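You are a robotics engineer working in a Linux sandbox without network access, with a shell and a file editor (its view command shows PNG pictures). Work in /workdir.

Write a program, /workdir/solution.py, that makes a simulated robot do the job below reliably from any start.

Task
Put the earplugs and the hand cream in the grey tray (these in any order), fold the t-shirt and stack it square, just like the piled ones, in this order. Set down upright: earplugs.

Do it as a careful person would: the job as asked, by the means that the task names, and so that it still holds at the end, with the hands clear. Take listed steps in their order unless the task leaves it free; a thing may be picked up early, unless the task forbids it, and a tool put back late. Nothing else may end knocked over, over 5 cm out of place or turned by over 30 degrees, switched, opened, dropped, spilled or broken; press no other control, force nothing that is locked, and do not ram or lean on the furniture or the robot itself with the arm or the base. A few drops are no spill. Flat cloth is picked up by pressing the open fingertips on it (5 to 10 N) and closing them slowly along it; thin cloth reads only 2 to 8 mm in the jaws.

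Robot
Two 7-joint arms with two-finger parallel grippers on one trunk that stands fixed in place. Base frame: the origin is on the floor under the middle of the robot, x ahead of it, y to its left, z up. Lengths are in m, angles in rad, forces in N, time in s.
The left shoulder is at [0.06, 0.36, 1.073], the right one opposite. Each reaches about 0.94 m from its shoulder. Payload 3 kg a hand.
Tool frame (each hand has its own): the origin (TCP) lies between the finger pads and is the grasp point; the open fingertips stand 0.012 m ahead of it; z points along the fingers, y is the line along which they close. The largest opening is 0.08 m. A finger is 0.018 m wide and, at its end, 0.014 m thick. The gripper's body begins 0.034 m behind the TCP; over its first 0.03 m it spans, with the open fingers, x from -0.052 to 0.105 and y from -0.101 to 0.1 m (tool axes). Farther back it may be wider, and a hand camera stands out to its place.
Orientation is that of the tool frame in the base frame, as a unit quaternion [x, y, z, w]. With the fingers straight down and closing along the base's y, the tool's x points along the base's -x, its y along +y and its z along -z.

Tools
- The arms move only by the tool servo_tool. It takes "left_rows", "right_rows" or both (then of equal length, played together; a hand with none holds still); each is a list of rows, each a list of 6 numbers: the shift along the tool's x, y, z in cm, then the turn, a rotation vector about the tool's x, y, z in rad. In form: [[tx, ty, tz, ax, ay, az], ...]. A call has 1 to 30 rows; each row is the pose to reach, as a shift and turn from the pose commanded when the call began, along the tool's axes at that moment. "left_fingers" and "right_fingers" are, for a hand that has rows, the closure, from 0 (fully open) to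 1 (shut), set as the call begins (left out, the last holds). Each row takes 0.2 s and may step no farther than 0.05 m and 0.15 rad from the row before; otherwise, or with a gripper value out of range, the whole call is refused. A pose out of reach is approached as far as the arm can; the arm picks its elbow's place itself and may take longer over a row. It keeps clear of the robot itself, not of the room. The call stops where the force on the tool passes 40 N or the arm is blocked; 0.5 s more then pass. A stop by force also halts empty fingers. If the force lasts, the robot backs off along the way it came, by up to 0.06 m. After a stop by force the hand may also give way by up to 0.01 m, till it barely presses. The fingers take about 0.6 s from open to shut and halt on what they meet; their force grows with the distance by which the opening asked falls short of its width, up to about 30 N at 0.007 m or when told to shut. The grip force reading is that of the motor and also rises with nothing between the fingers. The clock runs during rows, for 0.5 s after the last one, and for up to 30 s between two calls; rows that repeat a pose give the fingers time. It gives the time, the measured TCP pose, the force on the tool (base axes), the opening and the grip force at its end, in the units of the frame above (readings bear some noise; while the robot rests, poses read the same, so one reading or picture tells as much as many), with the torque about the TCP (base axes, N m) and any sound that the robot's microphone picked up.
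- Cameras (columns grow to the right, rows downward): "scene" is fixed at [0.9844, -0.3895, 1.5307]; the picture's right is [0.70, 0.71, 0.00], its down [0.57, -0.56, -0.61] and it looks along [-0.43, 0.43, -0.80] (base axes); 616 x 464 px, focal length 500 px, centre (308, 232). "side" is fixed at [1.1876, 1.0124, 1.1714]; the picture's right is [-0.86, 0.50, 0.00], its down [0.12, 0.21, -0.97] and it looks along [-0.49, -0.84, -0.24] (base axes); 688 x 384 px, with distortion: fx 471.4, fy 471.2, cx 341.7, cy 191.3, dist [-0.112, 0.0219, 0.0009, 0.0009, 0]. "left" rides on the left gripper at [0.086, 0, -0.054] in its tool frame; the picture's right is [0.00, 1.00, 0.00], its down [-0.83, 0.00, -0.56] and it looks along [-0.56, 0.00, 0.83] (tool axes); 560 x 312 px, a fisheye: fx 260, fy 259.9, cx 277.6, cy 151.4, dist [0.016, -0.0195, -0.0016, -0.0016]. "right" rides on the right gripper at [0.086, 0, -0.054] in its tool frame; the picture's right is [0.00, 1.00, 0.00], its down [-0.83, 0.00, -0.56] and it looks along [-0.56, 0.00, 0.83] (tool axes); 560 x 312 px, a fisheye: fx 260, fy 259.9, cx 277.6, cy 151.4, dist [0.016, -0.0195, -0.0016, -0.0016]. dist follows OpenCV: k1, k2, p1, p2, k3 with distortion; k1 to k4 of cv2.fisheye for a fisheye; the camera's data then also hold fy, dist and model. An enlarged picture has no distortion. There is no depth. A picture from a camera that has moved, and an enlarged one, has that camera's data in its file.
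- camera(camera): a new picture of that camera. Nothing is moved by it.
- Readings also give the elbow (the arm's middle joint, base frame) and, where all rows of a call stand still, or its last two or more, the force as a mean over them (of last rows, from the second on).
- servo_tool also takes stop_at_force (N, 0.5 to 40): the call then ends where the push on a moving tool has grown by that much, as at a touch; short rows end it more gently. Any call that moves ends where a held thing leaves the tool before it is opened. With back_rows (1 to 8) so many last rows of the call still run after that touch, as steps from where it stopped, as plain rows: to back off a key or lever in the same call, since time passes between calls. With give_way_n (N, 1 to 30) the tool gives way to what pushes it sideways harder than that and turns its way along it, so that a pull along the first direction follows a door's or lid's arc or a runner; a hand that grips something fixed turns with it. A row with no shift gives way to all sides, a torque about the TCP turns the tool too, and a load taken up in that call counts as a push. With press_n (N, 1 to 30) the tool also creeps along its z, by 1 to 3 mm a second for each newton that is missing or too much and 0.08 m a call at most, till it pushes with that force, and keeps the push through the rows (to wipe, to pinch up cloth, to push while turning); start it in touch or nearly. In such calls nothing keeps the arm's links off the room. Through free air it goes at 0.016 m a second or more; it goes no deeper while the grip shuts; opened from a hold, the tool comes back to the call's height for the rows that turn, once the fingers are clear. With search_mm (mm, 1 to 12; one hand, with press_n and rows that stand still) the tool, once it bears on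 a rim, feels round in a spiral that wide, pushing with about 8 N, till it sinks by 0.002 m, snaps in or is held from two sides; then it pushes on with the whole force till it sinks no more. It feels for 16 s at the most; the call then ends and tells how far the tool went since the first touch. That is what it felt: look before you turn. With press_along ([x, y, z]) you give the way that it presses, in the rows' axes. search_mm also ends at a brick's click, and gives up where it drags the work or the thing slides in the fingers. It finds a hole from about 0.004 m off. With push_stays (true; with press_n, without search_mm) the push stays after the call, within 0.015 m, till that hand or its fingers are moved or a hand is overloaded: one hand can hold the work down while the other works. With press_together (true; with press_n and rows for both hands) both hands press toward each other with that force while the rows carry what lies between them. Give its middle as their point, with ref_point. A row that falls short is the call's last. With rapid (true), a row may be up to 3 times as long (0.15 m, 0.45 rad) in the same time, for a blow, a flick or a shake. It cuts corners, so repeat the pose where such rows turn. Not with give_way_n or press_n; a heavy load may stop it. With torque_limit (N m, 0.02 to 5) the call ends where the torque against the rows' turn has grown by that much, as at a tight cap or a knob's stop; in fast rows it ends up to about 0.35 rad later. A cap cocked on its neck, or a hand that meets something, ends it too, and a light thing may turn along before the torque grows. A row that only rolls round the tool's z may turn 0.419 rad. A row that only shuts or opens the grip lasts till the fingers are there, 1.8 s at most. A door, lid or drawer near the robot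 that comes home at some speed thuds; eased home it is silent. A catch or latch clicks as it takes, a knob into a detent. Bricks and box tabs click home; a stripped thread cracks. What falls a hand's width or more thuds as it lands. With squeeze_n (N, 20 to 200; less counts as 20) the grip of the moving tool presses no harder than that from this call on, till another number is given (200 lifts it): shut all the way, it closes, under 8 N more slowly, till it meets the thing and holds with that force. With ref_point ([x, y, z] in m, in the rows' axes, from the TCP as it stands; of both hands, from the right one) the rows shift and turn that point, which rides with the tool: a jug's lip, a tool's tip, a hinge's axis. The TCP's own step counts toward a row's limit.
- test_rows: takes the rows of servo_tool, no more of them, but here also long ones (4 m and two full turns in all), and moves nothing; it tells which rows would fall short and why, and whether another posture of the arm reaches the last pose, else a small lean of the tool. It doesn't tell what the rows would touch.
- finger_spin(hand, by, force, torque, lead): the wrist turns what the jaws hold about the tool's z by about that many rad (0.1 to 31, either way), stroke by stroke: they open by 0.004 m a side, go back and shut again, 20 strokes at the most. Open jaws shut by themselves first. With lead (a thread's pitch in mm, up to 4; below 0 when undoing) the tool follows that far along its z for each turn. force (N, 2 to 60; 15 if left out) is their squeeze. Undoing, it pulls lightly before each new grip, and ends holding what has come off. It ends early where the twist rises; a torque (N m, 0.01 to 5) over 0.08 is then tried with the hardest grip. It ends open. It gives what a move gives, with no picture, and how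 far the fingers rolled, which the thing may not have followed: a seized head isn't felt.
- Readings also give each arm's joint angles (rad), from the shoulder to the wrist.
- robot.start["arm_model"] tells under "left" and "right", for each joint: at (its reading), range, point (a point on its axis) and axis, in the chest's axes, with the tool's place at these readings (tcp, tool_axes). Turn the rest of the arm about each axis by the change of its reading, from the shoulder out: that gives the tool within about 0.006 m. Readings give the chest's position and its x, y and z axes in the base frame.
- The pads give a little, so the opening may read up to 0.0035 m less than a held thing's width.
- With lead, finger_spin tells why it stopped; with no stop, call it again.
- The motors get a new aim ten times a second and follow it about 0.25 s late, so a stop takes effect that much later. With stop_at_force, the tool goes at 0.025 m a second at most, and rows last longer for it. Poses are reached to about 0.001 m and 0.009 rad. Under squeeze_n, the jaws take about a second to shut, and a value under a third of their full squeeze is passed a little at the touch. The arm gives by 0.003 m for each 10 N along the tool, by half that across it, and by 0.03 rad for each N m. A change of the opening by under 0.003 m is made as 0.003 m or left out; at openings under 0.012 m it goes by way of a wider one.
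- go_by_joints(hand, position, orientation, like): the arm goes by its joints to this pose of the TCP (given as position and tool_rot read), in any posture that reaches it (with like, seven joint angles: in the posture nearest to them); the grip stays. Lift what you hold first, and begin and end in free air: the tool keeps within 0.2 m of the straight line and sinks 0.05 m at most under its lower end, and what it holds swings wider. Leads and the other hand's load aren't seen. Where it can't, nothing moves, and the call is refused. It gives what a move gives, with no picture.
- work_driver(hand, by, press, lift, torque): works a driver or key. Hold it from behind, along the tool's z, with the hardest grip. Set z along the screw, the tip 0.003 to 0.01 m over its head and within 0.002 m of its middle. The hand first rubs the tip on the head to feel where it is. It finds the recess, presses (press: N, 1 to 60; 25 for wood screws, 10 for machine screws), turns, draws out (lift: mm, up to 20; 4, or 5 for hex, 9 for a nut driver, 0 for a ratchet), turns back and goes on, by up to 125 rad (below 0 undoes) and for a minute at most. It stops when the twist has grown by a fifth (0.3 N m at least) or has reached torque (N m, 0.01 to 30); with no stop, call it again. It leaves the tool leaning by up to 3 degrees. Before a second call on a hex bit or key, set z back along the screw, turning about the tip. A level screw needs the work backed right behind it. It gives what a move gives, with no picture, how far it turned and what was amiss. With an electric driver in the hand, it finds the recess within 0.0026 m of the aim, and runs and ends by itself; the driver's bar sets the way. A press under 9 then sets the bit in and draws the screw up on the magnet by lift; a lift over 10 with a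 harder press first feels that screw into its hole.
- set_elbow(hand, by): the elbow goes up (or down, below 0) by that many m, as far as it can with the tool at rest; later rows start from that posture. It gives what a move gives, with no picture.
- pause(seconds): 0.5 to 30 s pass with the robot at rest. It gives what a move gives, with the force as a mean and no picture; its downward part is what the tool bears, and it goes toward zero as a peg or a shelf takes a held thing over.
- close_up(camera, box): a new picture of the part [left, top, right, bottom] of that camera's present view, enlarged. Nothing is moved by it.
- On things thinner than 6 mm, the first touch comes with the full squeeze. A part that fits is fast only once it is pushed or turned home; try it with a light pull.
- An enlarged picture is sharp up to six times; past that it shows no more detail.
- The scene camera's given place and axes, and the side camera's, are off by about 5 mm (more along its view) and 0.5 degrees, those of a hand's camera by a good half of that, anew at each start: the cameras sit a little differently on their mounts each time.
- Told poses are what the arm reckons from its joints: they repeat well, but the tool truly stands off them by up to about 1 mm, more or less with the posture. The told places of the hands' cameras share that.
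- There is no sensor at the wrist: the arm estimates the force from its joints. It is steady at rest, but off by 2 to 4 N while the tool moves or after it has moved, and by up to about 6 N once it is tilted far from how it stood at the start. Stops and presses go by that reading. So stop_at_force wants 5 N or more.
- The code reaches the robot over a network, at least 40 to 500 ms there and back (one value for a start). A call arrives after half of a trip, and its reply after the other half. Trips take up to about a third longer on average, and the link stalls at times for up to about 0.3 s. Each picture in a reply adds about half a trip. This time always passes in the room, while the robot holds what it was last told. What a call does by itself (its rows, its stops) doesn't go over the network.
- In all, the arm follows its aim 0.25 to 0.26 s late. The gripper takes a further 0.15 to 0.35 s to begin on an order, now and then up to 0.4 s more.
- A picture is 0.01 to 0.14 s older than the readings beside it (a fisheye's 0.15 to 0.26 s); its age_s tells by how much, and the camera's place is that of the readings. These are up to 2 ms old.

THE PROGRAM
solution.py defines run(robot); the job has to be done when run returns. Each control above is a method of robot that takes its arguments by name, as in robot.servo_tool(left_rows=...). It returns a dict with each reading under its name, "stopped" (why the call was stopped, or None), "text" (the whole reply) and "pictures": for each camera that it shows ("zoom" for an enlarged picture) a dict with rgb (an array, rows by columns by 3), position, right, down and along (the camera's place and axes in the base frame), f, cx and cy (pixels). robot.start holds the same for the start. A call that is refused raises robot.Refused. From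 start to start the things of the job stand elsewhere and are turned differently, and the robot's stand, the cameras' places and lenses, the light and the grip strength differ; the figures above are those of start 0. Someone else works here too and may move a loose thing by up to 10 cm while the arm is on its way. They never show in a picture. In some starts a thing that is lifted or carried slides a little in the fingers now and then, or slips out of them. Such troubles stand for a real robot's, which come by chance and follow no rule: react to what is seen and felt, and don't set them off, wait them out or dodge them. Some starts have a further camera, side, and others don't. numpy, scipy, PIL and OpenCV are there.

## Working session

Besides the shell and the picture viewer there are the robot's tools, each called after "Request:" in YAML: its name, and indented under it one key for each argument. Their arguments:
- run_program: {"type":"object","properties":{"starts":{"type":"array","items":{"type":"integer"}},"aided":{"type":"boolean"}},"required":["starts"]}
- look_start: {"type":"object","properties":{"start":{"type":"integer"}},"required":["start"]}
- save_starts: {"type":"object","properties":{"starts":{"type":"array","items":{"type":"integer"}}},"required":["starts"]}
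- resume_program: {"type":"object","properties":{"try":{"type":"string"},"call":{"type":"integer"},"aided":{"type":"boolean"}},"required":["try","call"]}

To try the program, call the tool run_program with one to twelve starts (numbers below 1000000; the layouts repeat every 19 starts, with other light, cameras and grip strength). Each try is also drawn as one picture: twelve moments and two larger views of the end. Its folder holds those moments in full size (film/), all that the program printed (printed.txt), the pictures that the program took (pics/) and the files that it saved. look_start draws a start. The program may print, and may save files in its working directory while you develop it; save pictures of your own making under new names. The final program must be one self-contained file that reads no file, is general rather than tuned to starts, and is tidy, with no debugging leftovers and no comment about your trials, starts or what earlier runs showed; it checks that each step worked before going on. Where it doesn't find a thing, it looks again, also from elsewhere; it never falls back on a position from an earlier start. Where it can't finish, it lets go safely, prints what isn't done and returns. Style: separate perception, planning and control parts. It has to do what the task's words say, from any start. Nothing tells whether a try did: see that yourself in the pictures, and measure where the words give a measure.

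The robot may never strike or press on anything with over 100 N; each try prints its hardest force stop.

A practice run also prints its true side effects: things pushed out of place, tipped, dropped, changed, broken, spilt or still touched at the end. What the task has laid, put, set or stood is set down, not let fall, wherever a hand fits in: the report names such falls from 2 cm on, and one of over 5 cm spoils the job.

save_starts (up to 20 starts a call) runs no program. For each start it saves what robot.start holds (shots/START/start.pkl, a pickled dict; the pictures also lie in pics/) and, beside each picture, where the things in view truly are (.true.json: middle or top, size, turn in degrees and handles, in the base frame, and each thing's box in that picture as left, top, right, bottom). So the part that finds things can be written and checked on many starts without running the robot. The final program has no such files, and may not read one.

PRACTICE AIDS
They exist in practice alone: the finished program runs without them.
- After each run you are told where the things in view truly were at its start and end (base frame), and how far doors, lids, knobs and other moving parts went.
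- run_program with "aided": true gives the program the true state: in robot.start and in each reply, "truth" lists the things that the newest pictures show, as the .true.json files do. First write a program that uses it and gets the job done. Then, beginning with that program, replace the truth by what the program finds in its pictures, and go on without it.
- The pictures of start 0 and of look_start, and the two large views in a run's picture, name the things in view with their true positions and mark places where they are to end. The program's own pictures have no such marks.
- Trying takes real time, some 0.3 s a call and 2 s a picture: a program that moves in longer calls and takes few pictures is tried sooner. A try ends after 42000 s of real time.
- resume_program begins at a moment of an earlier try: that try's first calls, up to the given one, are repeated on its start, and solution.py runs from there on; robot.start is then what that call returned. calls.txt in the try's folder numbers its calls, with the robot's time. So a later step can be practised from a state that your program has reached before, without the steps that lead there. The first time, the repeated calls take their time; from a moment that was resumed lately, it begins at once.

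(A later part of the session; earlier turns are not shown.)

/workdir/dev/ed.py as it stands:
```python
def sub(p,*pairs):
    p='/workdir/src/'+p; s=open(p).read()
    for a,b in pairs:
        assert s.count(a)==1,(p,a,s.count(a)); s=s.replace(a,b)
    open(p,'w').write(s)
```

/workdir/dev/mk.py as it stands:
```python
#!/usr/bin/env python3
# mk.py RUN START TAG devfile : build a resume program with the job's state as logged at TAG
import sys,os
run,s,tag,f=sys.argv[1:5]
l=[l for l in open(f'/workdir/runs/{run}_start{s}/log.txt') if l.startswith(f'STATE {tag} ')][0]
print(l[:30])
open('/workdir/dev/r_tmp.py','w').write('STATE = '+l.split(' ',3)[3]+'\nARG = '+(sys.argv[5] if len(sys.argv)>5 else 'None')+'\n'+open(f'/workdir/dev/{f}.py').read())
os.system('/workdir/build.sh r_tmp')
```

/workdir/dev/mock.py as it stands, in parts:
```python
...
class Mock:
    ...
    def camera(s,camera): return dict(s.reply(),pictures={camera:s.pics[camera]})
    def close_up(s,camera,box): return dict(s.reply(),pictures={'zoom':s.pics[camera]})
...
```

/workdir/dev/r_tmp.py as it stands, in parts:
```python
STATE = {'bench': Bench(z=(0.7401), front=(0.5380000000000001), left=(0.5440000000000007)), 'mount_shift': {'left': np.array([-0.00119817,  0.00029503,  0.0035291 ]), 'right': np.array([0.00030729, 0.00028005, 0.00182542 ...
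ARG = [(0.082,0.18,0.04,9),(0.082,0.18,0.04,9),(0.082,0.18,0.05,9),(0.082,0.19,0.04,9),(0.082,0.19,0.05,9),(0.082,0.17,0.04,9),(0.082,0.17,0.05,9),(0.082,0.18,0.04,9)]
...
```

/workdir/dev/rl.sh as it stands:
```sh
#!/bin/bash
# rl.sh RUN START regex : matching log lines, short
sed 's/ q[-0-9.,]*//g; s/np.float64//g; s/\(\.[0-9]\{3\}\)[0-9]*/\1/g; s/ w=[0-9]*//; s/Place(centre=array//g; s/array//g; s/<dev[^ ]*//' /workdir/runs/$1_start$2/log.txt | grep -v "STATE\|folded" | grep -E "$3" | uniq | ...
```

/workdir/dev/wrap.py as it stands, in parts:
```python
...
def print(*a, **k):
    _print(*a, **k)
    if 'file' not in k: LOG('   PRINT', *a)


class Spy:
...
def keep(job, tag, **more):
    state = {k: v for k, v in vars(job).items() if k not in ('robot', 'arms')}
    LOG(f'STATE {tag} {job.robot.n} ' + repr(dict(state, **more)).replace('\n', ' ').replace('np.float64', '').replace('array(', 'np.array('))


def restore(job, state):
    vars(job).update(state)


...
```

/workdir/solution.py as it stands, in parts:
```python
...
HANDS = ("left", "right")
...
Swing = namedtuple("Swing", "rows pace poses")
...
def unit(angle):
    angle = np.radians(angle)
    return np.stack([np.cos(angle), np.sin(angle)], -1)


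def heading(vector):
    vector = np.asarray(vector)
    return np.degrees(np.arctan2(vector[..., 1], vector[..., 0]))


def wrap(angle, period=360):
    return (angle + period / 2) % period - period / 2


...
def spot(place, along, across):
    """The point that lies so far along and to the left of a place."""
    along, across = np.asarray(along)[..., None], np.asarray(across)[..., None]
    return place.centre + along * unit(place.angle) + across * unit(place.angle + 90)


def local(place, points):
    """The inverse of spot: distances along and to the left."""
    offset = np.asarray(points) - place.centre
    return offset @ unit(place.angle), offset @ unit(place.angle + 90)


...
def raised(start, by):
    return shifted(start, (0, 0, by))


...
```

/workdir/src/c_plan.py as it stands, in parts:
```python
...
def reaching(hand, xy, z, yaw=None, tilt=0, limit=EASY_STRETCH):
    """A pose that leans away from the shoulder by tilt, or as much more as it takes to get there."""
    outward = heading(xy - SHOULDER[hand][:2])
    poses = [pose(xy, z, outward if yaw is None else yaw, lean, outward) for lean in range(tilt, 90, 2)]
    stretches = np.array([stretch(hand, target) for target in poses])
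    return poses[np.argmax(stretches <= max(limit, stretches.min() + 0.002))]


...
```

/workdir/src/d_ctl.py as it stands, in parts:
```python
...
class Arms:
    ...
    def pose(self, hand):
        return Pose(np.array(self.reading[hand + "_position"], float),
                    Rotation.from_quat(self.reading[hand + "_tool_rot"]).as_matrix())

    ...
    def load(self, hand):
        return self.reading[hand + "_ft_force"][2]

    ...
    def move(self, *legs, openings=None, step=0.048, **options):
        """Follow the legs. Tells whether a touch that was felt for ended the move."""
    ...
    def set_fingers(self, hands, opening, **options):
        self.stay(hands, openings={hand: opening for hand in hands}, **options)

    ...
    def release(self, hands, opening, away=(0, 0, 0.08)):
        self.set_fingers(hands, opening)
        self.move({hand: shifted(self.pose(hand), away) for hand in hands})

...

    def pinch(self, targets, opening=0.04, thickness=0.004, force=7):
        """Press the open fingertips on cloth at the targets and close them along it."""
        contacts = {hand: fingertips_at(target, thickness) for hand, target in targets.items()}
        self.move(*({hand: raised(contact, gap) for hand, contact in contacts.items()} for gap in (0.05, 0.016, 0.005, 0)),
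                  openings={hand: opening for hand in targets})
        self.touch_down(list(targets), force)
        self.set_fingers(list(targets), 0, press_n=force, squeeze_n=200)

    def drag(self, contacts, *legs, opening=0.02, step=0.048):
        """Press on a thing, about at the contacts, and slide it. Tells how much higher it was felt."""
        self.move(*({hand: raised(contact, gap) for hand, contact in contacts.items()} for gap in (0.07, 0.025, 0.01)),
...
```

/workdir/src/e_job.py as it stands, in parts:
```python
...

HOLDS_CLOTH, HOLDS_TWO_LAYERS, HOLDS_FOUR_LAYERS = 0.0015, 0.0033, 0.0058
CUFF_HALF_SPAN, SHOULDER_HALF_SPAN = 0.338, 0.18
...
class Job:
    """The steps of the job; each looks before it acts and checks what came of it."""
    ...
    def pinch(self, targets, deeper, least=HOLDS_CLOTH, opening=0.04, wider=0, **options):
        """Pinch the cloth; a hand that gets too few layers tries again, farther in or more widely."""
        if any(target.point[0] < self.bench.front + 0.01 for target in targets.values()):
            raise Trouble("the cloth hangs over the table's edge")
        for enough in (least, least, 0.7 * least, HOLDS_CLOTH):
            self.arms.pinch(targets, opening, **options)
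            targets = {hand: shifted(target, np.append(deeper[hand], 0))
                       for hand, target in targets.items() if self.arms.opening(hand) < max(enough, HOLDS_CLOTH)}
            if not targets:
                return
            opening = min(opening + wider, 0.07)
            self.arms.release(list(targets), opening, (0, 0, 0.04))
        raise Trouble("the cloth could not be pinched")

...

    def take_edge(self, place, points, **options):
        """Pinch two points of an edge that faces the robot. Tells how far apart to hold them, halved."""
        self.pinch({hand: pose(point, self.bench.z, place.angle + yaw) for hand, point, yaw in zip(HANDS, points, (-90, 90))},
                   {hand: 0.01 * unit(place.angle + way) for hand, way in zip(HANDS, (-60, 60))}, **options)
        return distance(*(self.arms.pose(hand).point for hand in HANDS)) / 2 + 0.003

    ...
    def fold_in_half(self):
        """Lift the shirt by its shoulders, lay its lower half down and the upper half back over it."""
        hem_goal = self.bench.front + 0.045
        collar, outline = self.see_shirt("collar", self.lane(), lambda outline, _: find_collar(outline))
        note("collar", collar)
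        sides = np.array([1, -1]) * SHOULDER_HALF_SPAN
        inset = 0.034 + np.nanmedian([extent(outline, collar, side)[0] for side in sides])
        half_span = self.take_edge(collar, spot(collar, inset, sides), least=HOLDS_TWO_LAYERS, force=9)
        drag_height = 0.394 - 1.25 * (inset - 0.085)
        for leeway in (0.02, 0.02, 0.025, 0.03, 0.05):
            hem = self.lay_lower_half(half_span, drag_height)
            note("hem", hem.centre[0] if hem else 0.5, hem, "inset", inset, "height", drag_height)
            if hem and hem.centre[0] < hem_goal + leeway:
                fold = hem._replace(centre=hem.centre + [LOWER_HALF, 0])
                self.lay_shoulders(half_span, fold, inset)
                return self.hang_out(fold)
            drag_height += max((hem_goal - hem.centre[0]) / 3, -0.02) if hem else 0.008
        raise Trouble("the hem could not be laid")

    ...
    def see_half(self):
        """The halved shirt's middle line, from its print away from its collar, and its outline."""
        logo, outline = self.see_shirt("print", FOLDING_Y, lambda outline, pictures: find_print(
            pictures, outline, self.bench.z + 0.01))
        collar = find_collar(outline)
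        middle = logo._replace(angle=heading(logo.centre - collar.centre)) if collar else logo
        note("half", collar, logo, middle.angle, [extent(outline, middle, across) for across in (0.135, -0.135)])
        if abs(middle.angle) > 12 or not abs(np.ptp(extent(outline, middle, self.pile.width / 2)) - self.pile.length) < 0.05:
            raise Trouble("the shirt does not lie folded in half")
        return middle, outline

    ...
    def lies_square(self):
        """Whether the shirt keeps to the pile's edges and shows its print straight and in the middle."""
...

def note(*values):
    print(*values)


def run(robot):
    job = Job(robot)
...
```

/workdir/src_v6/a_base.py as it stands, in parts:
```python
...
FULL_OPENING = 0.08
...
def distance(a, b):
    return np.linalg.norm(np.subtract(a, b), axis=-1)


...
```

```bash
cd /workdir; dev/rl.sh 059 165 "." | head -28
```

```text
[1] pinch 15 t=177.3 | l 0.681,0.177,0.757 F-0,2,2 o40.0 g0 | r 0.703,-0.181,0.756 F-1,0,-1 o39.6 g0
[2] touch_down<pinch 3 t=178.6 | l 0.682,0.177,0.755 F-1,3,8 o39.8 g0 | r 0.704,-0.180,0.755 F-3,-1,9 o39.6 g0
[3] set_fingers<pinch 1 t=184.2 | l 0.682,0.176,0.754 F1,1,10 o6.2 g13 | r 0.705,-0.180,0.755 F-0,-2,9 o3.5 g4
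[4] dev<<module><_run_code 3 t=185.9 | l 0.681,0.177,0.768 F1,2,1 o4.6 g26 | r 0.703,-0.181,0.768 F-0,0,-1 o2.2 g26
[5] dev<<module><_run_code 5 t=187.5 | l 0.681,0.177,0.768 F1,2,1 o4.6 g26 | r 0.703,-0.181,0.768 F-0,0,-1 o2.2 g26
   # PIN 0.082 0.18 0.04 9 l6.2g13/r3.5g4 l4.6g26/r2.2g26 l4.6g26/r2.2g26
[6] dev<<module><_run_code 1 t=188.3 | l 0.681,0.177,0.755 F0,2,5 o4.6 g26 | r 0.704,-0.180,0.755 F2,-1,4 o2.2 g26
[7] set_fingers<release 1 t=190.5 | l 0.681,0.177,0.755 F-0,2,2 o39.6 g0 | r 0.704,-0.180,0.756 F-0,-2,-0 o40.3 g0
[8] release 1 t=191.4 | l 0.681,0.177,0.792 F2,3,1 o39.6 g0 | r 0.703,-0.181,0.792 F-2,-1,0 o40.3 g0
[9] pinch 4 t=192.8 | l 0.680,0.179,0.756 F-1,2,4 o39.6 g0 | r 0.703,-0.181,0.756 F-1,-0,1 o40.3 g0
[10] touch_down<pinch 3 t=194.0 | l 0.681,0.179,0.755 F-2,2,7 o39.6 g0 | r 0.704,-0.181,0.755 F-2,-2,9 o40.3 g0
[11] set_fingers<pinch 1 t=199.7 | l 0.682,0.179,0.755 F0,3,9 o4.4 g26 | r 0.704,-0.180,0.755 F-3,-2,9 o4.8 g7
[12] dev<<module><_run_code 3 t=200.9 | l 0.680,0.179,0.770 F-0,2,-0 o4.2 g26 | r 0.703,-0.180,0.769 F0,0,-1 o4.6 g6
[13] dev<<module><_run_code 5 t=202.5 | l 0.680,0.179,0.770 F-0,1,0 o4.2 g26 | r 0.703,-0.181,0.769 F-1,0,-1 o4.6 g7
   # PIN 0.082 0.18 0.04 9 l4.4g26/r4.8g7 l4.2g26/r4.6g6 l4.2g26/r4.6g7
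[14] dev<<module><_run_code 1 t=203.3 | l 0.681,0.179,0.754 F-2,2,10 o4.2 g26 | r 0.704,-0.181,0.755 F-1,-1,2 o4.6 g7
[15] set_fingers<release 1 t=205.4 | l 0.681,0.179,0.755 F-0,-0,4 o40.0 g0 | r 0.704,-0.180,0.756 F-2,-2,-0 o39.6 g0
[16] release 1 t=206.9 | l 0.680,0.179,0.793 F-1,2,1 o40.3 g0 | r 0.703,-0.181,0.791 F1,-0,1 o39.6 g0
[17] pinch 4 t=208.3 | l 0.681,0.178,0.756 F-1,2,1 o50.2 g0 | r 0.703,-0.180,0.757 F-1,-0,0 o49.7 g0
[18] touch_down<pinch 3 t=209.5 | l 0.681,0.178,0.754 F-0,2,9 o50.2 g0 | r 0.704,-0.180,0.755 F-1,-2,9 o49.7 g0
[19] set_fingers<pinch 1 t=215.2 | l 0.682,0.178,0.755 F3,2,9 o4.8 g7 | r 0.704,-0.180,0.755 F-1,-0,9 o4.4 g7
[20] dev<<module><_run_code 3 t=216.4 | l 0.681,0.179,0.768 F1,1,-1 o4.4 g6 | r 0.703,-0.181,0.769 F-2,-0,-2 o4.2 g7
[21] dev<<module><_run_code 5 t=218.0 | l 0.681,0.179,0.768 F1,1,-1 o4.4 g6 | r 0.703,-0.181,0.769 F-2,-0,-3 o4.2 g6
   # PIN 0.082 0.18 0.05 9 l4.8g7/r4.4g7 l4.4g6/r4.2g7 l4.4g6/r4.2g6
[22] dev<<module><_run_code 1 t=219.1 | l 0.681,0.178,0.755 F1,2,4 o4.4 g5 | r 0.704,-0.180,0.755 F0,1,3 o4.2 g6 STOP stopped in row 1 (right hand): the force on the tool passed it
Traceback (most recent call last):
  File "solution.py", line 1426, in run
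    dev(robot)
```

```bash
cd /workdir && cat > dev/op5.py <<'EOF'
import re,glob,sys
for run in sys.argv[1:]:
  for d in sorted(glob.glob(f'/workdir/runs/{run}_start*'),key=lambda d:int(d.split('start')[-1])):
    L=open(d+'/log.txt').read().split('\n'); out=[]
    i=[k for k,l in enumerate(L) if 'take_crease' in l and l.startswith('[')]
    if not i: continue
    for l in L[i[0]:]:
        if 'set_fingers<pinch' in l or 'rise<pinch' in l: out.append('/'.join(f'{h}{o}g{g}' for h,o,g in re.findall(r'\| ([lr]) .*? o([\d.]+) g(\d+)',l)))
    last=[l for l in L if re.match(r'\[\d+\] fold_onto_pile',l)]
    print(d.split('start')[-1],' '.join(out),'|',' '.join('/'.join(f'{o}g{g}' for o,g in re.findall(r' o(\S+) g(\d+)',l)) for l in last[:1]))
EOF
python3 dev/op5.py 049 052 057; python3 dev/cor.py 057
```

```text
96 l3.8g45 r4.2g11 r6.7g17 | 3.5g44/6.4g16
97 l7.0g11 r6.7g10 | 4.8g22/5.1g22
98 l4.4g10 r3.2g40 r5.5g40 r6.9g14 | 3.9g9/6.4g12
99 l4.1g25 r7.4g10 | 3.7g24/6.7g8
140 l6.5g10 r7.1g17 | 4.3g29/6.5g16
141 l7.0g13 r5.1g8 r6.2g19 | 4.7g30/5.9g18
142 l4.5g11 r4.5g40 r4.7g40 r6.3g19 | 3.7g9/5.3g40
143 l4.2g24 r7.0g12 | 3.7g24/6.6g11
144 l4.8g38 r6.6g16 | 4.2g38/5.1g38
145 l6.3g18 r5.9g40 | 4.6g43/5.3g38
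148 l7.6g17 r8.6g13 | 6.3g13/7.3g10
150 l6.2g16 r7.0g9 | 5.0g26/6.4g7
151 l4.6g41 r4.9g41 r7.6g17 | 4.2g42/7.2g16
152 l6.6g7 r7.6g9 | 5.2g4/6.9g8
153 l8.4g14 r6.3g5 | 6.6g11/3.4g21
154 l6.2g8 r6.6g8 | 4.3g24/6.3g7
155 l6.2g14 r7.8g14 | 5.1g29/7.0g11
156 l6.8g11 r6.4g8 | 4.4g28/4.4g28
157 l6.7g10 r8.4g10 | 5.0g21/7.3g8
158 l6.8g12 r7.2g17 | 4.9g28/6.5g16
159 l4.6g28 r7.7g13 | 3.5g28/7.0g11
160 l7.6g20 r7.9g12 | 6.6g17/6.9g10
161 l6.7g14 r7.0g9 | 5.3g24/4.5g24
162 l6.1g12 r6.1g15 | 4.5g35/4.5g35
163 l8.4g8 r8.1g10 | 6.4g4/7.0g7
164 l6.7g21 r6.2g17 | 5.1g42/5.1g42
166 l7.4g14 r6.5g15 | 6.5g11/6.3g16
167 l3.7g24 r4.7g24 r6.8g10 | 3.4g24/6.8g9
168 l7.1g9 r7.4g8 | 6.2g7/6.2g6
169 l6.6g20 r7.8g13 | 5.5g17/7.0g11
162 LT  13.8, 13.2 RT  14.3,-14.3 LB -16.4, 11.2 RB -18.2,-13.2 neck 15.7,-0.8 h 5.2 | hem 0.606,0.595 w 46 p-n 19.2 | 
163 LT  16.0, 12.9 RT  14.1,-13.6 LB -17.1, 12.1 RB -18.2,-12.7 neck 16.4,-0.3 h 3.3 | hem 0.575 w 46 p-n 18.7 | 
164 LT  12.5, 13.9 RT  12.8,-15.3 LB -15.3, 12.1 RB -17.8,-14.1 neck 14.5,-0.7 h 4.6 | hem 0.5,0.579 w 49 p-n 19.0 | 
166 LT  13.7, 13.7 RT  13.9,-14.5 LB -15.6, 11.4 RB -17.9,-12.9 neck 15.3,-1.0 h 4.9 | hem 0.583 w 48 p-n 19.3 | 
167 LT  14.8, 13.2 RT  13.8,-15.4 LB -16.5, 11.1 RB -18.3,-13.0 neck 15.9,-1.2 h 4.0 | hem 0.604,0.592 w 46 p-n 18.2 | 
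168 LT  13.8, 12.5 RT  14.5,-13.1 LB -16.6, 12.4 RB -18.0,-13.1 neck 15.2,+0.4 h 5.0 | hem 0.58 w 49 p-n 19.1 | 
169 LT  14.3, 13.5 RT  14.7,-14.0 LB -15.9, 12.1 RB -17.9,-13.6 neck 15.8,+0.4 h 4.5 | hem 0.594 w 45 p-n 19.3 | 
av LT  14.1, 13.3 RT  14.0,-14.3 LB -16.2, 11.8 RB -18.0,-13.2 neck 15.5,-0.5 h 4.5
sd LT   1.0,  0.4 RT   0.6,  0.8 LB   0.6,  0.5 RB   0.2,  0.4 neck  0.6,+0.6 h 0.6
```

```bash
cd /workdir && for d in runs/04[89]_* runs/05[27]_*; do grep -m1 -E "^\[[0-9]+\] swing<turn_over" $d/log.txt | grep -oE " o[0-9.]+ " | tr -d '\n'; echo; done | tr -s ' ' | tr ' ' '\n' | grep o | sort | uniq -c | tr '\n' ' '; python3 dev/pv.py 057 162,163,164,166,167,168,169 "lies_square,0.80" 0
```

```text
      1 o2.3       1 o2.5       2 o2.7       3 o2.8       2 o2.9       5 o3.0       3 o3.1       4 o3.2       3 o3.3       4 o3.4       8 o3.5      11 o3.6       1 o3.7      14 o3.8       4 o3.9       9 o4.0       2 o4.1       3 o4.2       4 o4.3       1 o4.5       1 o4.7 
```

View /workdir/v/o.png

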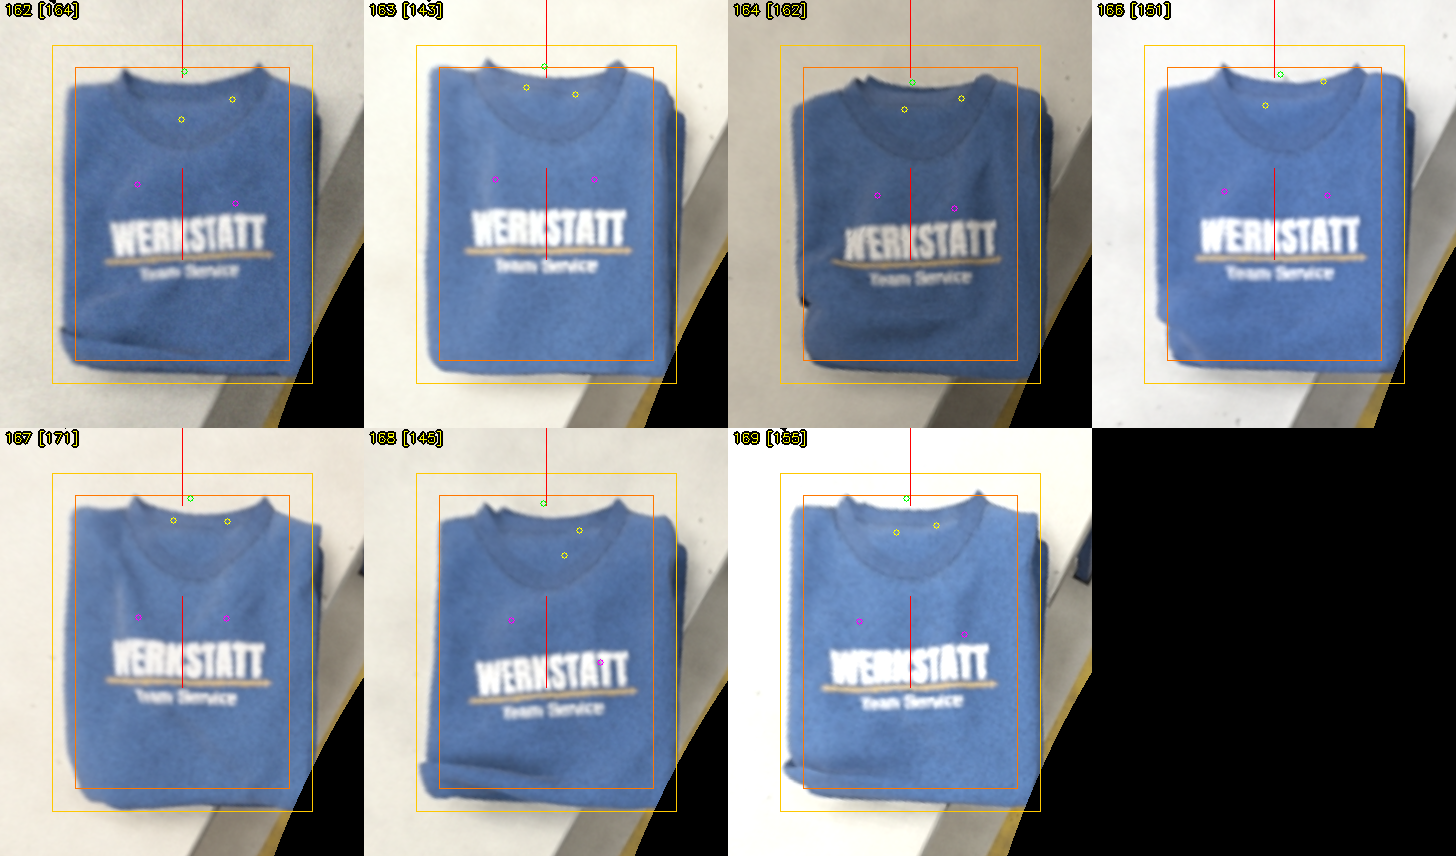

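```bash
cd /workdir && cp -r src src_v7 && python3 - <<'EOF'
exec(open('/workdir/dev/ed.py').read())
sub('d_ctl.py',
('''    def pinch(self, targets, opening=0.04, thickness=0.004, force=7):
        """Press the open fingertips on cloth at the targets and close them along it."""
''','''    def pinch(self, targets, opening=0.04, thickness=0.004, force=7, lift=0):
        """Press the open fingertips on cloth at the targets and close them along it.

        The jaws settle on the cloth's true thickness only once they are lifted off the table.
        """
'''),
('''        self.set_fingers(list(targets), 0, press_n=force, squeeze_n=200)
''','''        self.set_fingers(list(targets), 0, press_n=force, squeeze_n=200)
        if lift:
            self.move(Swing(3, "even", {hand: raised(self.pose(hand), lift) for hand in targets}))
'''))
sub('e_job.py',
('0.0015, 0.0033, 0.0058','0.0015, 0.003, 0.0058'),
('for enough in (least, least, 0.7 * least, HOLDS_CLOTH):','for enough in (least, least, least, 0.7 * least, HOLDS_CLOTH):'),
('''                   {hand: 0.01 * unit(place.angle + way) for hand, way in zip(HANDS, (-60, 60))}, **options)
''','''                   dict.fromkeys(HANDS, 0.002 * unit(place.angle)), HOLDS_TWO_LAYERS, wider=0.004, force=force, lift=0.02)
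'''),
('def take_edge(self, place, points, **options):','def take_edge(self, place, points, force=7):'),
('"""Pinch two points of an edge that faces the robot.','"""Pinch both layers at two points of an edge that faces the robot.'),
('spot(collar, inset, sides), least=HOLDS_TWO_LAYERS, force=9)','spot(collar, inset, sides), force=9)'),
('''        middle = logo._replace(angle=heading(logo.centre - collar.centre)) if collar else logo
''','''        in_line_with_print = collar and abs(local(logo, collar.centre)[1]) < 0.025
        middle = logo._replace(angle=heading(logo.centre - collar.centre)) if in_line_with_print else logo
'''))
EOF
cat > build.sh <<'EOF'
#!/bin/bash
# build.sh [dev-file]
cd /workdir
if [ -z "$1" ]; then
  cat src/[a-e]_*.py | python3 -c "
import sys,re
s=sys.stdin.read()
s=s.replace('def note(*values):\n    print(*values)\n\n\n','')
print(re.sub(r'(?m)^ +note\(.*\n','',s),end='')" > solution.py
else cat src/[a-e]_*.py dev/wrap.py dev/$1.py > solution.py; fi
python3 -m py_compile solution.py && wc -l solution.py
EOF
./build.sh; grep -c "note" solution.py; awk 'length>125' solution.py | wc -l
grep -E "^STATE" runs/057_start168/log.txt | cut -c1-30; dev/rl.sh 057 168 "fold_onto|pat_"; ls runs/057_start168/pics | grep 000_; ls runs/057_start162/pics | grep 000_; ls runs/057_start169/pics | grep 000_; ls dev/r_*
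```

```text
1352 solution.py
0
13
STATE survey 13 {'bench': Benc
STATE fill_tray 43 {'bench': B
STATE fill_tray 58 {'bench': B
STATE clear_tray_away 58 {'ben
STATE spread 74 {'bench': Benc
STATE turn_over 86 {'bench': B
STATE fold_in_half 106 {'bench
STATE see_half 109 {'bench': B
STATE fetch_pile 119 {'bench':
STATE take_crease 130 {'bench'
STATE fold_onto_pile 137 {'ben
STATE lies_square 145 {'bench'
STATE fill_tray 160 {'bench': 
STATE return_tray 160 {'bench'
STATE return_pile 168 {'bench'
[120] take_crease<fold_onto_pile<stack_shirt 15 t=220.9 | l 0.862,0.162,0.840 F-1,-1,2 o79.7 g0 | r 0.588,-0.068,0.879 F2,0,-1 o80.0 g0
[125] take_crease<fold_onto_pile<stack_shirt 4 t=232.5 | l 0.858,0.163,0.788 F-0,2,-1 o6.5 g8
[126] gets_to<take_crease<fold_onto_pile 6 t=234.3 | r 0.619,0.172,0.815 F1,-0,0 o80.0 g0
[131] fold_onto_pile<stack_shirt 22 t=248.6 | l 0.630,0.007,1.379 F0,-1,1 o6.2 g7 | r 0.611,-0.241,1.376 F1,2,-1 o6.2 g6
[132] fold_onto_pile<stack_shirt 13 t=251.8 | l 0.468,-0.367,1.337 F0,0,-0 o5.0 g21 | r 0.588,-0.585,1.336 F1,1,-0 o6.2 g6
[133] fold_onto_pile<stack_shirt 12 t=254.8 | l 0.703,-0.242,1.053 F-2,0,2 o5.0 g22 | r 0.816,-0.464,1.041 F0,0,1 o6.2 g6
[134] fold_onto_pile<stack_shirt 12 t=257.7 | l 0.461,-0.369,0.817 F1,1,2 o5.0 g21 | r 0.594,-0.582,0.818 F2,-1,1 o5.0 g21
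[135] set_fingers<release<fold_onto_pile 1 t=259.1 | l 0.460,-0.369,0.817 F-1,1,2 o40.0 g0 | r 0.594,-0.582,0.817 F2,-1,0 o40.0 g0
[136] release<fold_onto_pile<stack_shirt 2 t=260.2 | l 0.443,-0.359,0.897 F0,-1,2 o40.0 g0 | r 0.577,-0.571,0.897 F2,-1,-0 o40.0 g0
[137] fold_onto_pile<stack_shirt 9 t=262.9 | l 0.501,0.198,1.103 F0,-1,0 o80.0 g0 | r 0.521,-0.439,1.150 F2,-1,0 o80.0 g0
[138] pat_crease<stack_shirt 8 t=265.8 | r 0.673,-0.294,0.852 F1,0,1 o60.1 g0
[139] pat_crease<stack_shirt 2 t=268.4 | r 0.676,-0.293,0.805 F1,-1,7 o60.1 g0
[140] rise<pat_crease<stack_shirt 2 t=270.1 | r 0.676,-0.293,0.892 F2,-0,-1 o60.1 g0
[141] pat_crease<stack_shirt 4 t=271.6 | r 0.742,-0.417,0.852 F2,-2,-1 o60.1 g0
[142] pat_crease<stack_shirt 2 t=274.2 | r 0.740,-0.417,0.804 F2,-1,4 o60.1 g0
[143] rise<pat_crease<stack_shirt 2 t=275.2 | r 0.740,-0.417,0.892 F3,-0,-0 o60.1 g0
000_left.json
000_left.png
000_right.json
000_right.png
000_scene.json
000_scene.png
000_side.json
000_side.png
000_left.json
000_left.png
000_right.json
000_right.png
000_scene.json
000_scene.png
000_side.json
000_side.png
000_left.json
000_left.png
000_right.json
000_right.png
000_scene.json
000_scene.png
000_side.json
000_side.png
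dev/r_flap.py
dev/r_full.py
dev/r_grip.py
dev/r_hang.py
dev/r_hang2.py
dev/r_jars.py
dev/r_pin.py
dev/r_push.py
dev/r_tip.py
dev/r_tmp.py
dev/r_var.py
dev/r_virt.py
dev/r_wipe.py
dev/r_x.py
```

```bash
cd /workdir && cat dev/r_var.py | head -60; cat dev/mm.py dev/cor.py; python3 - <<'EOF'
import json,numpy as np
d=json.load(open('/workdir/runs/057_start168/pics/000_scene.json')); print({k:v for k,v in d.items()})
d=json.load(open('/workdir/runs/057_start168/pics/000_side.json')); print({k:v for k,v in d.items()})
EOF
grep "STATE take_crease" runs/057_start168/log.txt | cut -c1-1200
```

```text
import os as _os
def dev(robot):
    s = int(_os.getcwd().split('start')[-1]); v = [(0.06, 0.013), (0.05, 0.022), (0.07, 0.032)][s % 3]
    note('variant', v)
    inner = Arms.unpinch
    def run(arms, hands, opening, shift):
        t = [t for t in arms.robot.camera(camera='left')['truth'] if 'neck' in t]
        if t: note('FLAP', round(100 * (arms.pose('left').point[0] - t[0]['neck'][0]), 1))
        inner(arms, hands, v[0], (-v[1], 0, 0))
    Arms.unpinch = run
    hooks()
    _final_run(Spy(robot))
#!/usr/bin/env python3
# mm.py run starts(comma) glob [a:b] : one row per start
import sys,glob,cv2,numpy as np,os
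W=int(os.environ.get('W',300)); rows=[]; C=int(os.environ.get('C',99))
for s in sys.argv[2].split(','):
    fs=[f for f in sorted(glob.glob(f'/workdir/runs/{sys.argv[1]}_start{s}/{sys.argv[3] if "/" in sys.argv[3] else "pics/*"+sys.argv[3]+"*"}.png')) if '/000_' not in f]
    if len(sys.argv)>4: fs=eval(f'fs[{sys.argv[4]}]') if ':' in sys.argv[4] else [fs[int(k)] for k in sys.argv[4].split(',') if int(k)<len(fs)]
    ims=[]
    for f in fs:
        i=cv2.imread(f); i=cv2.resize(i,(W,int(i.shape[0]*W/i.shape[1])),interpolation=cv2.INTER_AREA if i.shape[1]>W else cv2.INTER_CUBIC)
        for col,t in(((0,0,0),3),((0,255,255),1)): cv2.putText(i,s+':'+os.path.basename(f)[:-4],(4,14),0,0.5,col,t)
        ims.append(i)
    rows+=[ims[k:k+C] for k in range(0,len(ims),C)]
n=max(map(len,rows)); out=[]
for r in rows:
    h=max(i.shape[0] for i in r); row=np.zeros((h,W*n,3),np.uint8)
    for j,i in enumerate(r): row[:i.shape[0],j*W:(j+1)*W]=i
    out.append(row)
cv2.imwrite('/workdir/v/m.png',np.vstack(out)); print(np.vstack(out).shape)
#!/usr/bin/env python3
# cor.py RUN : true corners (pile frame, cm) after laying, plus the halved state
import sys,re,glob,numpy as np
for run in sys.argv[1:]:
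  A=[]
  for d in sorted(glob.glob(f'/workdir/runs/{run}_start*'),key=lambda d:int(d.split('start')[-1])):
    T=open(d+'/log.txt').read(); L=T.split('\n'); seen=None; row=None
    for i,l in enumerate(L):
        m=re.match(r'      T hem (\S+) (\S+) cuff (\S+) (\S+) neck (\S+) top (\S+) C (.*)',l)
        if m and eval(m[5])[1]<-0.3 and 0.79<float(m[6])<0.87 and eval(m[5])[2]>0.775:
            for k in L[max(0,i-4):i+5]:
                p=re.match(r'      T folded work t-shirt (\S+) (\S+)',k)
                if p and eval(p[1])[2]>0.76: seen=(np.array(eval(p[1]))[:2],np.radians(float(p[2])+90))
            if not seen: continue
            c,a=seen; R=np.array([[np.cos(a),np.sin(a)],[-np.sin(a),np.cos(a)]]); f=lambda t:R@(np.array(eval(t))[:2]-c)*100
            C=np.array([f(t) for t in m[7].split()]); C=[C[np.argmax(C@w)] for w in ([1,1],[1,-1],[-1,1],[-1,-1])]
            row=np.r_[np.ravel(C),f(m[5]),100*(float(m[6])-0.779)]
    if row is None: continue
    h=re.search(r'STATE fold_in_half.*?T hem (\S+) (\S+) cuff \S+ \S+ neck (\S+)',T,re.S); lg=re.search(r'# half (?:None|Place\(centre=array\(\[).*?Place\(centre=array\(\[([^,]*),',T)
    v=re.search(r'# variant (.*)',T); A.append(row)
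    fm=lambda r:'LT %5.1f,%5.1f RT %5.1f,%5.1f LB %5.1f,%5.1f RB %5.1f,%5.1f neck %4.1f,%+.1f h %.1f'%tuple(r)
    print(d.split('start')[-1],fm(row),'| hem',','.join(re.findall(r'# hem (0\.\d{1,3})',T)),'w %.0f'%(100*(eval(h[2])[1]-eval(h[1])[1])),'p-n %.1f'%(100*(float(lg[1])-eval(h[3])[0])),'|',v[1] if v else '')
  print('av',fm(np.mean(A,0))); print('sd',fm(np.std(A,0)))
{'position': [1.2646, -0.1788, 1.3802], 'right': [0.3002, 0.9539, 0.0], 'down': [0.5833, -0.1836, -0.7912], 'along': [-0.7547, 0.2375, -0.6115], 'f': 574.5, 'cx': 308.0, 'cy': 232.0, 'age_s': 0.109}
{'position': [0.0823, 0.6244, 1.2068], 'right': [-0.7069, -0.7073, 0.0], 'down': [-0.2679, 0.2677, -0.9255], 'along': [0.6546, -0.6543, -0.3787], 'f': 471.4, 'cx': 341.7, 'cy': 191.3, 'fy': 471.2, 'dist': [-0.112, 0.0219, 0.0009, 0.0009, 0], 'model': 'radial', 'age_s': 0.113}
STATE take_crease 130 {'bench': Bench(z=(0.7401), front=(0.5360000000000001), left=(0.5440000000000007)), 'mount_shift': {'left': np.array([0.0002633 , 0.00021585, 0.00121186]), 'right': np.array([ 0.0005109 , -0.00236565,  0.00559253])}, 'pile': Box(place=Place(centre=np.array([ 0.63425112, -0.43944442]), angle=(-62.015052630525254)), length=(0.32978125731690183), width=(0.2688756315395795)), 'pile_home': Place(centre=np.array([ 0.79961251, -0.66057335]), angle=(-7.713357837018082)), 'tray': Place(centre=np.array([0.75598845, 0.46536601]), angle=(-0.2751833222079796)), 'tray_home': Place(centre=np.array([0.75446666, 0.26851182]), angle=(4.684703283286922)), 'pile_height': (0.03649999999999995), 'OUT': (np.array([0.61916375, 0.17240358]), np.array([0.86314012, 0.16201314]))}
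```

```bash
cd /workdir && cat > dev/r_lay.py <<'EOF'
CAMS = {'168': {'scene': ([1.2646, -0.1788, 1.3802], [0.3002, 0.9539, 0.0], [0.5833, -0.1836, -0.7912], [-0.7547, 0.2375, -0.6115], 574.5, 308, 232, 616, 464),
        'side': ([0.0823, 0.6244, 1.2068], [-0.7069, -0.7073, 0.0], [-0.2679, 0.2677, -0.9255], [0.6546, -0.6543, -0.3787], 471.4, 341.7, 191.3, 688, 384)}}
def zoom(job, cam, point, half):
    d = job.robot.start['pictures'].get(cam) or job.robot.camera(camera=cam)['pictures'][cam]
    job.robot.start['pictures'][cam] = d
    q = (np.array(point) - d['position']) @ np.array([d['right'], d['down'], d['along']]).T
    H, W = d['rgb'].shape[:2]
    u, v, r = d['cx'] + d['f'] * q[0] / q[2], d['cy'] + d['f'] * q[1] / q[2], d['f'] * half / q[2]
    u, v = np.clip(u, r, W - r), np.clip(v, 0.75 * r, H - 0.75 * r)
    job.robot.close_up(camera=cam, box=[int(u - r), int(v - 0.75 * r), int(u + r), int(v + 0.75 * r)])
def dev(robot):
    job = Job(Spy(robot)); restore(job, STATE); self = job
    robot.start.setdefault('pictures', {})
    keep(job, 'x')
    arms, z, pile = self.arms, self.bench.z, self.pile
    near, far = STATE['OUT']
    half_span = distance(near, far) / 2 + 0.003
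    alongs = 0.021 - pile.length / 2 + np.array([0, 2 * half_span])
    def over_pile(tilt, *spots):
        return {hand: reaching(hand, spot(pile.place, along + (more[0] if more else 0), inward - pile.width / 2), z + self.pile_height + height,
                               pile.place.angle + yaw, tilt, 0.70)
                for hand, along, yaw, (inward, height, *more) in zip(HANDS, alongs, (0, 180), spots)}
    for item in ARG:
        if item[0] == 'pic':
            for cam in item[3:] or ('scene', 'side'): zoom(job, cam, (*pile.place.centre, z + item[1]), item[2])
        else:
            arms.move(*(Swing(rows, pace, over_pile(*rest)) for rows, pace, *rest in item))
    arms.release(HANDS, 0.04, np.append(-0.02 * unit(pile.place.angle + 30), 0.08))
    self.pile_height += 0.022
    arms.move(Swing(9, "soft", {"left": pose((0.5, 0.2), z + 0.36), "right": pose((0.52, pile.place.centre[1]), z + 0.41)}),
              openings={hand: FULL_OPENING for hand in HANDS})
    zoom(job, 'scene', (*pile.place.centre, z + 0.05), 0.24)
    job.lies_square()
EOF
python3 dev/mk.py 057 168 take_crease r_lay "[[(9,'soft',30,(0.02,0.56),(0.025,0.56)),(4,'even',30,(0.02,0.56),(0.025,0.56))],('pic',0.3,0.36),[(5,'soft',26,(0.127,0.446),(0.128,0.442))],('pic',0.2,0.3),[(4,'soft',23,(0.208,0.361),(0.206,0.353))],('pic',0.17,0.28),[(4,'soft',20,(0.288,0.276),(0.283,0.264))],('pic',0.15,0.26),[(5,'soft',13,(0.197,0.197),(0.199,0.189))],('pic',0.1,0.24),[(5,'soft',7,(0.105,0.119),(0.116,0.115))],('pic',0.08,0.24),[(5,'soft',0,(0.014,0.04),(0.032,0.04))],('pic',0.05,0.24)]"
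```

```text
1491 solution.py
STATE take_crease 130 {'bench'
```

Request:
resume_program:
  try: "057_start168"
  call: 131
  aided: true

```text
start 168: the program ran to its end; ended at 252 s after 3 calls; force stops 0; side effects: tee pile was pushed out of place; work tee is still touched; picture: runs/060_start168/film.png
truly, at the start (base frame, m): earplugs middle [0.603, 0.159, 0.763], turned -19.0 degrees; grey tray top [0.76, 0.27, 0.744], turned -86.0 degrees; hand cream middle [0.683, 0.085, 0.755], turned 10.0 degrees; work t-shirt middle [0.79, -0.241, 0.757], its own corners (two of the hem, then the upper outer ends) [[0.758, -0.388, 0.742], [0.78, -0.382, 0.741], [0.596, -0.181, 0.741], [0.687, -0.274, 0.746]], the middle of its top edge [0.854, 0.012, 0.746], 32% lying open; grey tray middle [0.76, 0.27, 0.752], turned -86.0 degrees
truly, at the end (base frame, m): earplugs middle [0.795, 0.467, 0.767], turned -19.0 degrees; grey tray top [0.76, 0.467, 0.744], turned -90.0 degrees; hand cream middle [0.74, 0.465, 0.759], turned 10.0 degrees; work t-shirt middle [0.534, -0.487, 1.159], its own corners (two of the hem, then the upper outer ends) [[0.577, -0.606, 0.927], [0.595, -0.626, 1.233], [0.51, -0.547, 1.146], [0.546, -0.495, 0.862]], the middle of its top edge [0.612, -0.645, 1.204], 8% lying open
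Refused: -49 is not a number from 0 to 616
```

```bash
cd /workdir && sed -i 's/^    u, v = np.clip(u, r, W - r)/    r = min(r, W \/ 2 - 1, H \/ 1.5 - 1)\n&/' dev/r_lay.py && python3 dev/mk.py 057 168 take_crease r_lay "[[(9,'soft',30,(0.02,0.56),(0.025,0.56)),(4,'even',30,(0.02,0.56),(0.025,0.56))],('pic',0.3,0.36),[(5,'soft',26,(0.127,0.446),(0.128,0.442))],('pic',0.2,0.3),[(4,'soft',23,(0.208,0.361),(0.206,0.353))],('pic',0.17,0.28),[(4,'soft',20,(0.288,0.276),(0.283,0.264))],('pic',0.15,0.26),[(5,'soft',13,(0.197,0.197),(0.199,0.189))],('pic',0.1,0.24),[(5,'soft',7,(0.105,0.119),(0.116,0.115))],('pic',0.08,0.24),[(5,'soft',0,(0.014,0.04),(0.032,0.04))],('pic',0.05,0.24)]"
```

```text
1492 solution.py
STATE take_crease 130 {'bench'
```

Request:
resume_program:
  try: "057_start168"
  call: 131
  aided: true

```text
start 168: the program ran to its end; ended at 272 s after 29 calls; force stops 0; side effects: tee pile was pushed out of place; picture: runs/061_start168/film.png
truly, at the start (base frame, m): earplugs middle [0.603, 0.159, 0.763], turned -19.0 degrees; grey tray top [0.76, 0.27, 0.744], turned -86.0 degrees; hand cream middle [0.683, 0.085, 0.755], turned 10.0 degrees; work t-shirt middle [0.79, -0.241, 0.757], its own corners (two of the hem, then the upper outer ends) [[0.758, -0.388, 0.742], [0.78, -0.382, 0.741], [0.596, -0.181, 0.741], [0.687, -0.274, 0.746]], the middle of its top edge [0.854, 0.012, 0.746], 32% lying open; grey tray middle [0.76, 0.27, 0.752], turned -86.0 degrees
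truly, at the end (base frame, m): earplugs middle [0.795, 0.467, 0.767], turned -19.0 degrees; grey tray top [0.76, 0.467, 0.744], turned -90.0 degrees; hand cream middle [0.74, 0.465, 0.759], turned 10.0 degrees; work t-shirt middle [0.632, -0.427, 0.794], its own corners (two of the hem, then the upper outer ends) [[0.673, -0.544, 0.781], [0.678, -0.57, 0.781], [0.691, -0.447, 0.799], [0.619, -0.45, 0.78]], the middle of its top edge [0.729, -0.575, 0.781], 26% lying open; folded work t-shirt middle [0.65, -0.449, 0.769], turned -150.0 degrees; folded work t-shirt middle [0.637, -0.453, 0.749], turned -153.0 degrees
```

```bash
cd /workdir; W=400 C=4 python3 dev/mm.py 061 168 zoom
```

```text
(1204, 1600, 3)
```

View /workdir/v/m.png

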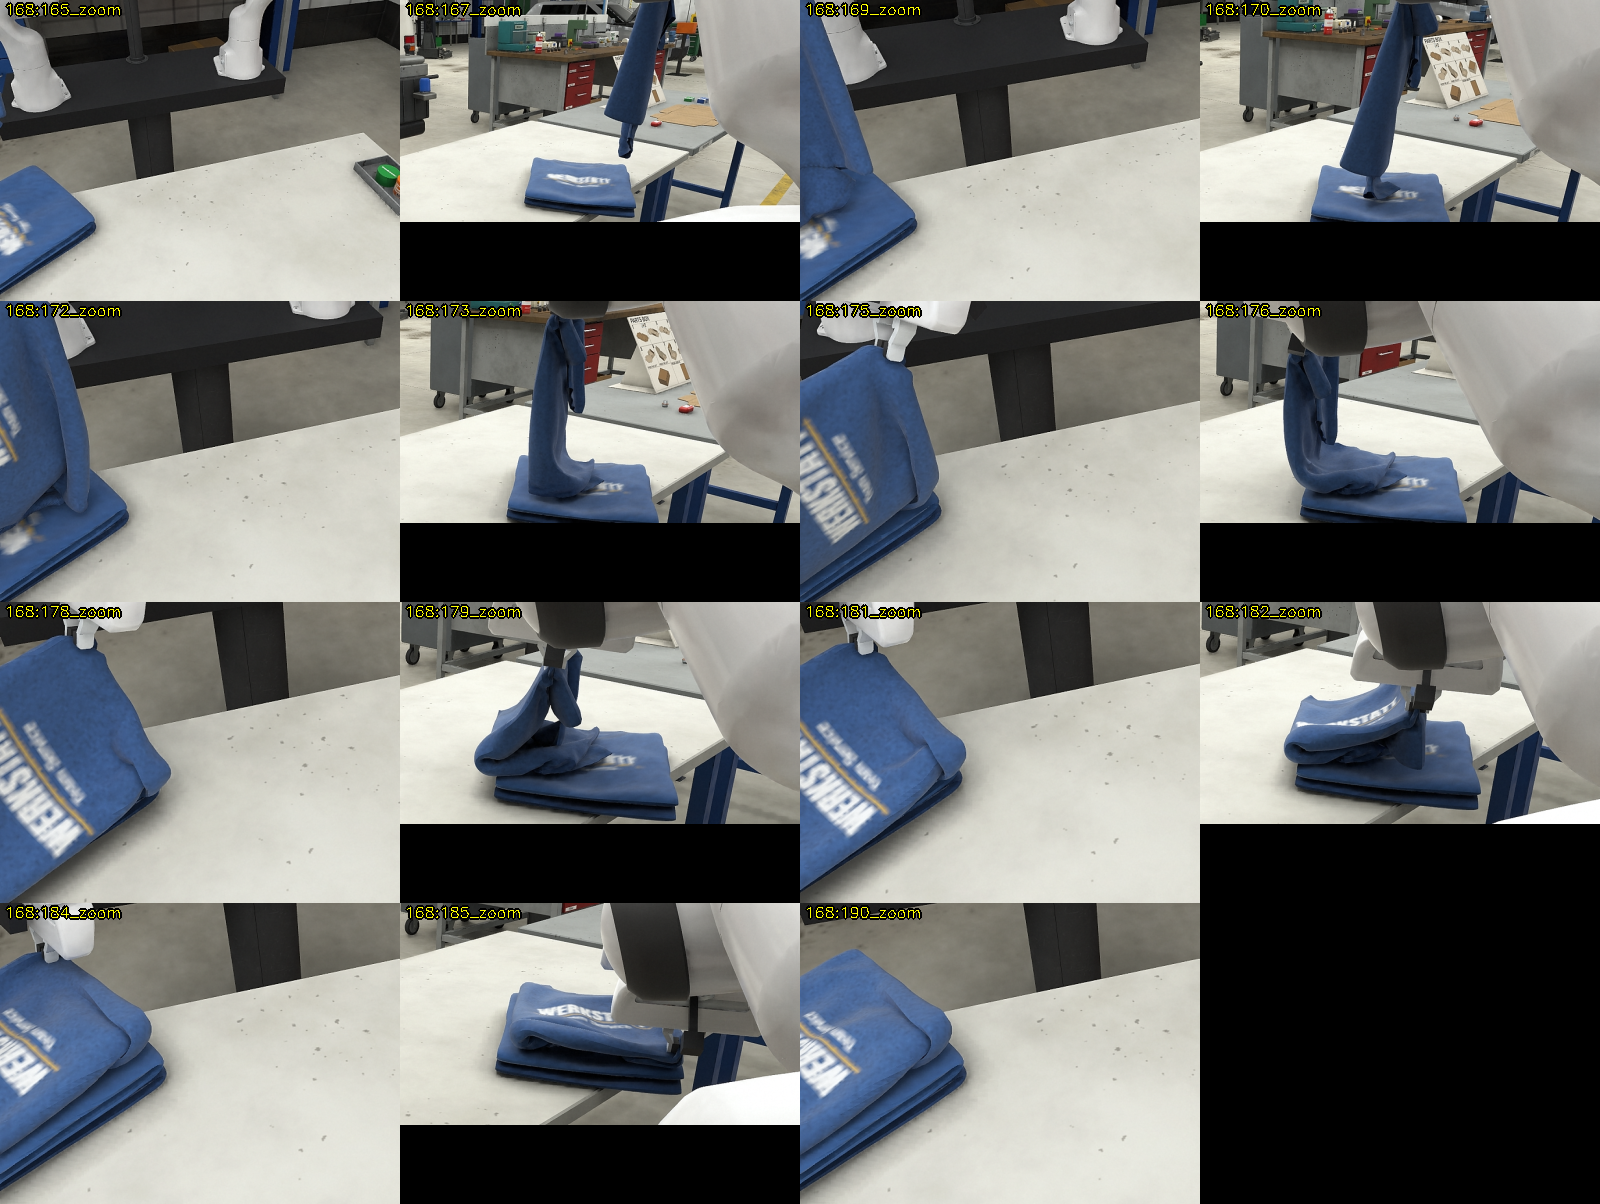

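```bash
cd /workdir && sed -i 's/^    job.lies_square()/    job.pat_crease()\n    job.lies_square()/' dev/r_lay.py && cat > dev/lay.sh <<'EOF'
#!/bin/bash
# lay.sh RUN START a b c : offsets along at the three waypoints
python3 /workdir/dev/mk.py $1 $2 take_crease r_lay "[[(9,'soft',30,(0.02,0.56,$3),(0.025,0.56,$3)),(4,'even',30,(0.02,0.56,$3),(0.025,0.56,$3))],[(12,'soft',20,(0.288,0.276,$4),(0.283,0.264,$4))],[(12,'soft',0,(0.014,0.04,$5),(0.032,0.04,$5))]]"
EOF
chmod +x dev/lay.sh; dev/lay.sh 057 168 -0.04 0.01 0.003; cat dev/pv.py
```

```text
1493 solution.py
STATE take_crease 130 {'bench'
#!/usr/bin/env python3
# pv.py RUN starts pattern[,z] index : views in the pile's true frame (collar up)
exec(open('/workdir/dev/see.py').read())
pat,z=(sys.argv[3]+',0.80').split(',')[:2]; z=float(z); res=float(os.environ.get('R',0.0011)); C=int(os.environ.get('C',4)); ims=[]
for rs in sys.argv[2].split(','):
    run,s=rs.split(':') if ':' in rs else (sys.argv[1],rs)
    al=list(calls(run,s,'')); pile=None; sel=[]
    for p,f,l,T,st in al:
        if 'pile' in T: pile=T['pile']
        if re.search(pat,l) and pile is not None: sel.append((p,f,l,T,pile))
    for k in sys.argv[4].split(','):
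        if not -len(sel)<=int(k)<len(sel): ims.append(None); continue
        p,f,l,T,pile=sel[int(k)]; pl=Place(pile[:2],pile[3]+90)
        a=np.arange(0.235,-0.235,-res); b=np.arange(0.2,-0.2,-res); pts=spot(pl,a[:,None]+0*b,b[None]+0*a[:,None]); ch=[]
        for c in range(3): p.maps['c']=p.maps['rgb'][...,c]; ch.append(np.nan_to_num(p.sample('c',lifted(pts,z))))
        im=np.stack(ch[::-1],-1).clip(0,255); im=np.ascontiguousarray((255*(im/255)**float(os.environ.get('G',0.9))).astype(np.uint8))
        px=lambda u,v:(int(round((0.2-v)/res)),int(round((0.235-u)/res)))
        cv2.rectangle(im,px(0.186,0.143),px(-0.186,-0.143),(0,200,255),1)
        cv2.rectangle(im,px(0.161,0.118),px(-0.161,-0.118),(0,120,255),1)
        cv2.line(im,px(0.235,0),px(0.15,0),(0,0,255),1); cv2.line(im,px(0.05,0),px(-0.05,0),(0,0,255),1)
        for kk,col in (('hem',(0,255,255)),('cuff',(255,0,255)),('neck',(0,255,0))):
            for q in T.get(kk,[]): cv2.circle(im,px(*local(pl,q[:2])),3,col,1)
        for col,t in(((0,0,0),3),((0,255,255),1)): cv2.putText(im,f'{s} {l.split()[0]}',(4,14),0,0.45,col,t)
        ims.append(im)
z0=np.zeros_like(next(i for i in ims if i is not None)); ims=[z0 if i is None else i for i in ims]; ims+=[z0]*(-len(ims)%C)
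cv2.imwrite('/workdir/v/o.png',np.vstack([np.hstack(ims[k:k+C]) for k in range(0,len(ims),C)]))
```

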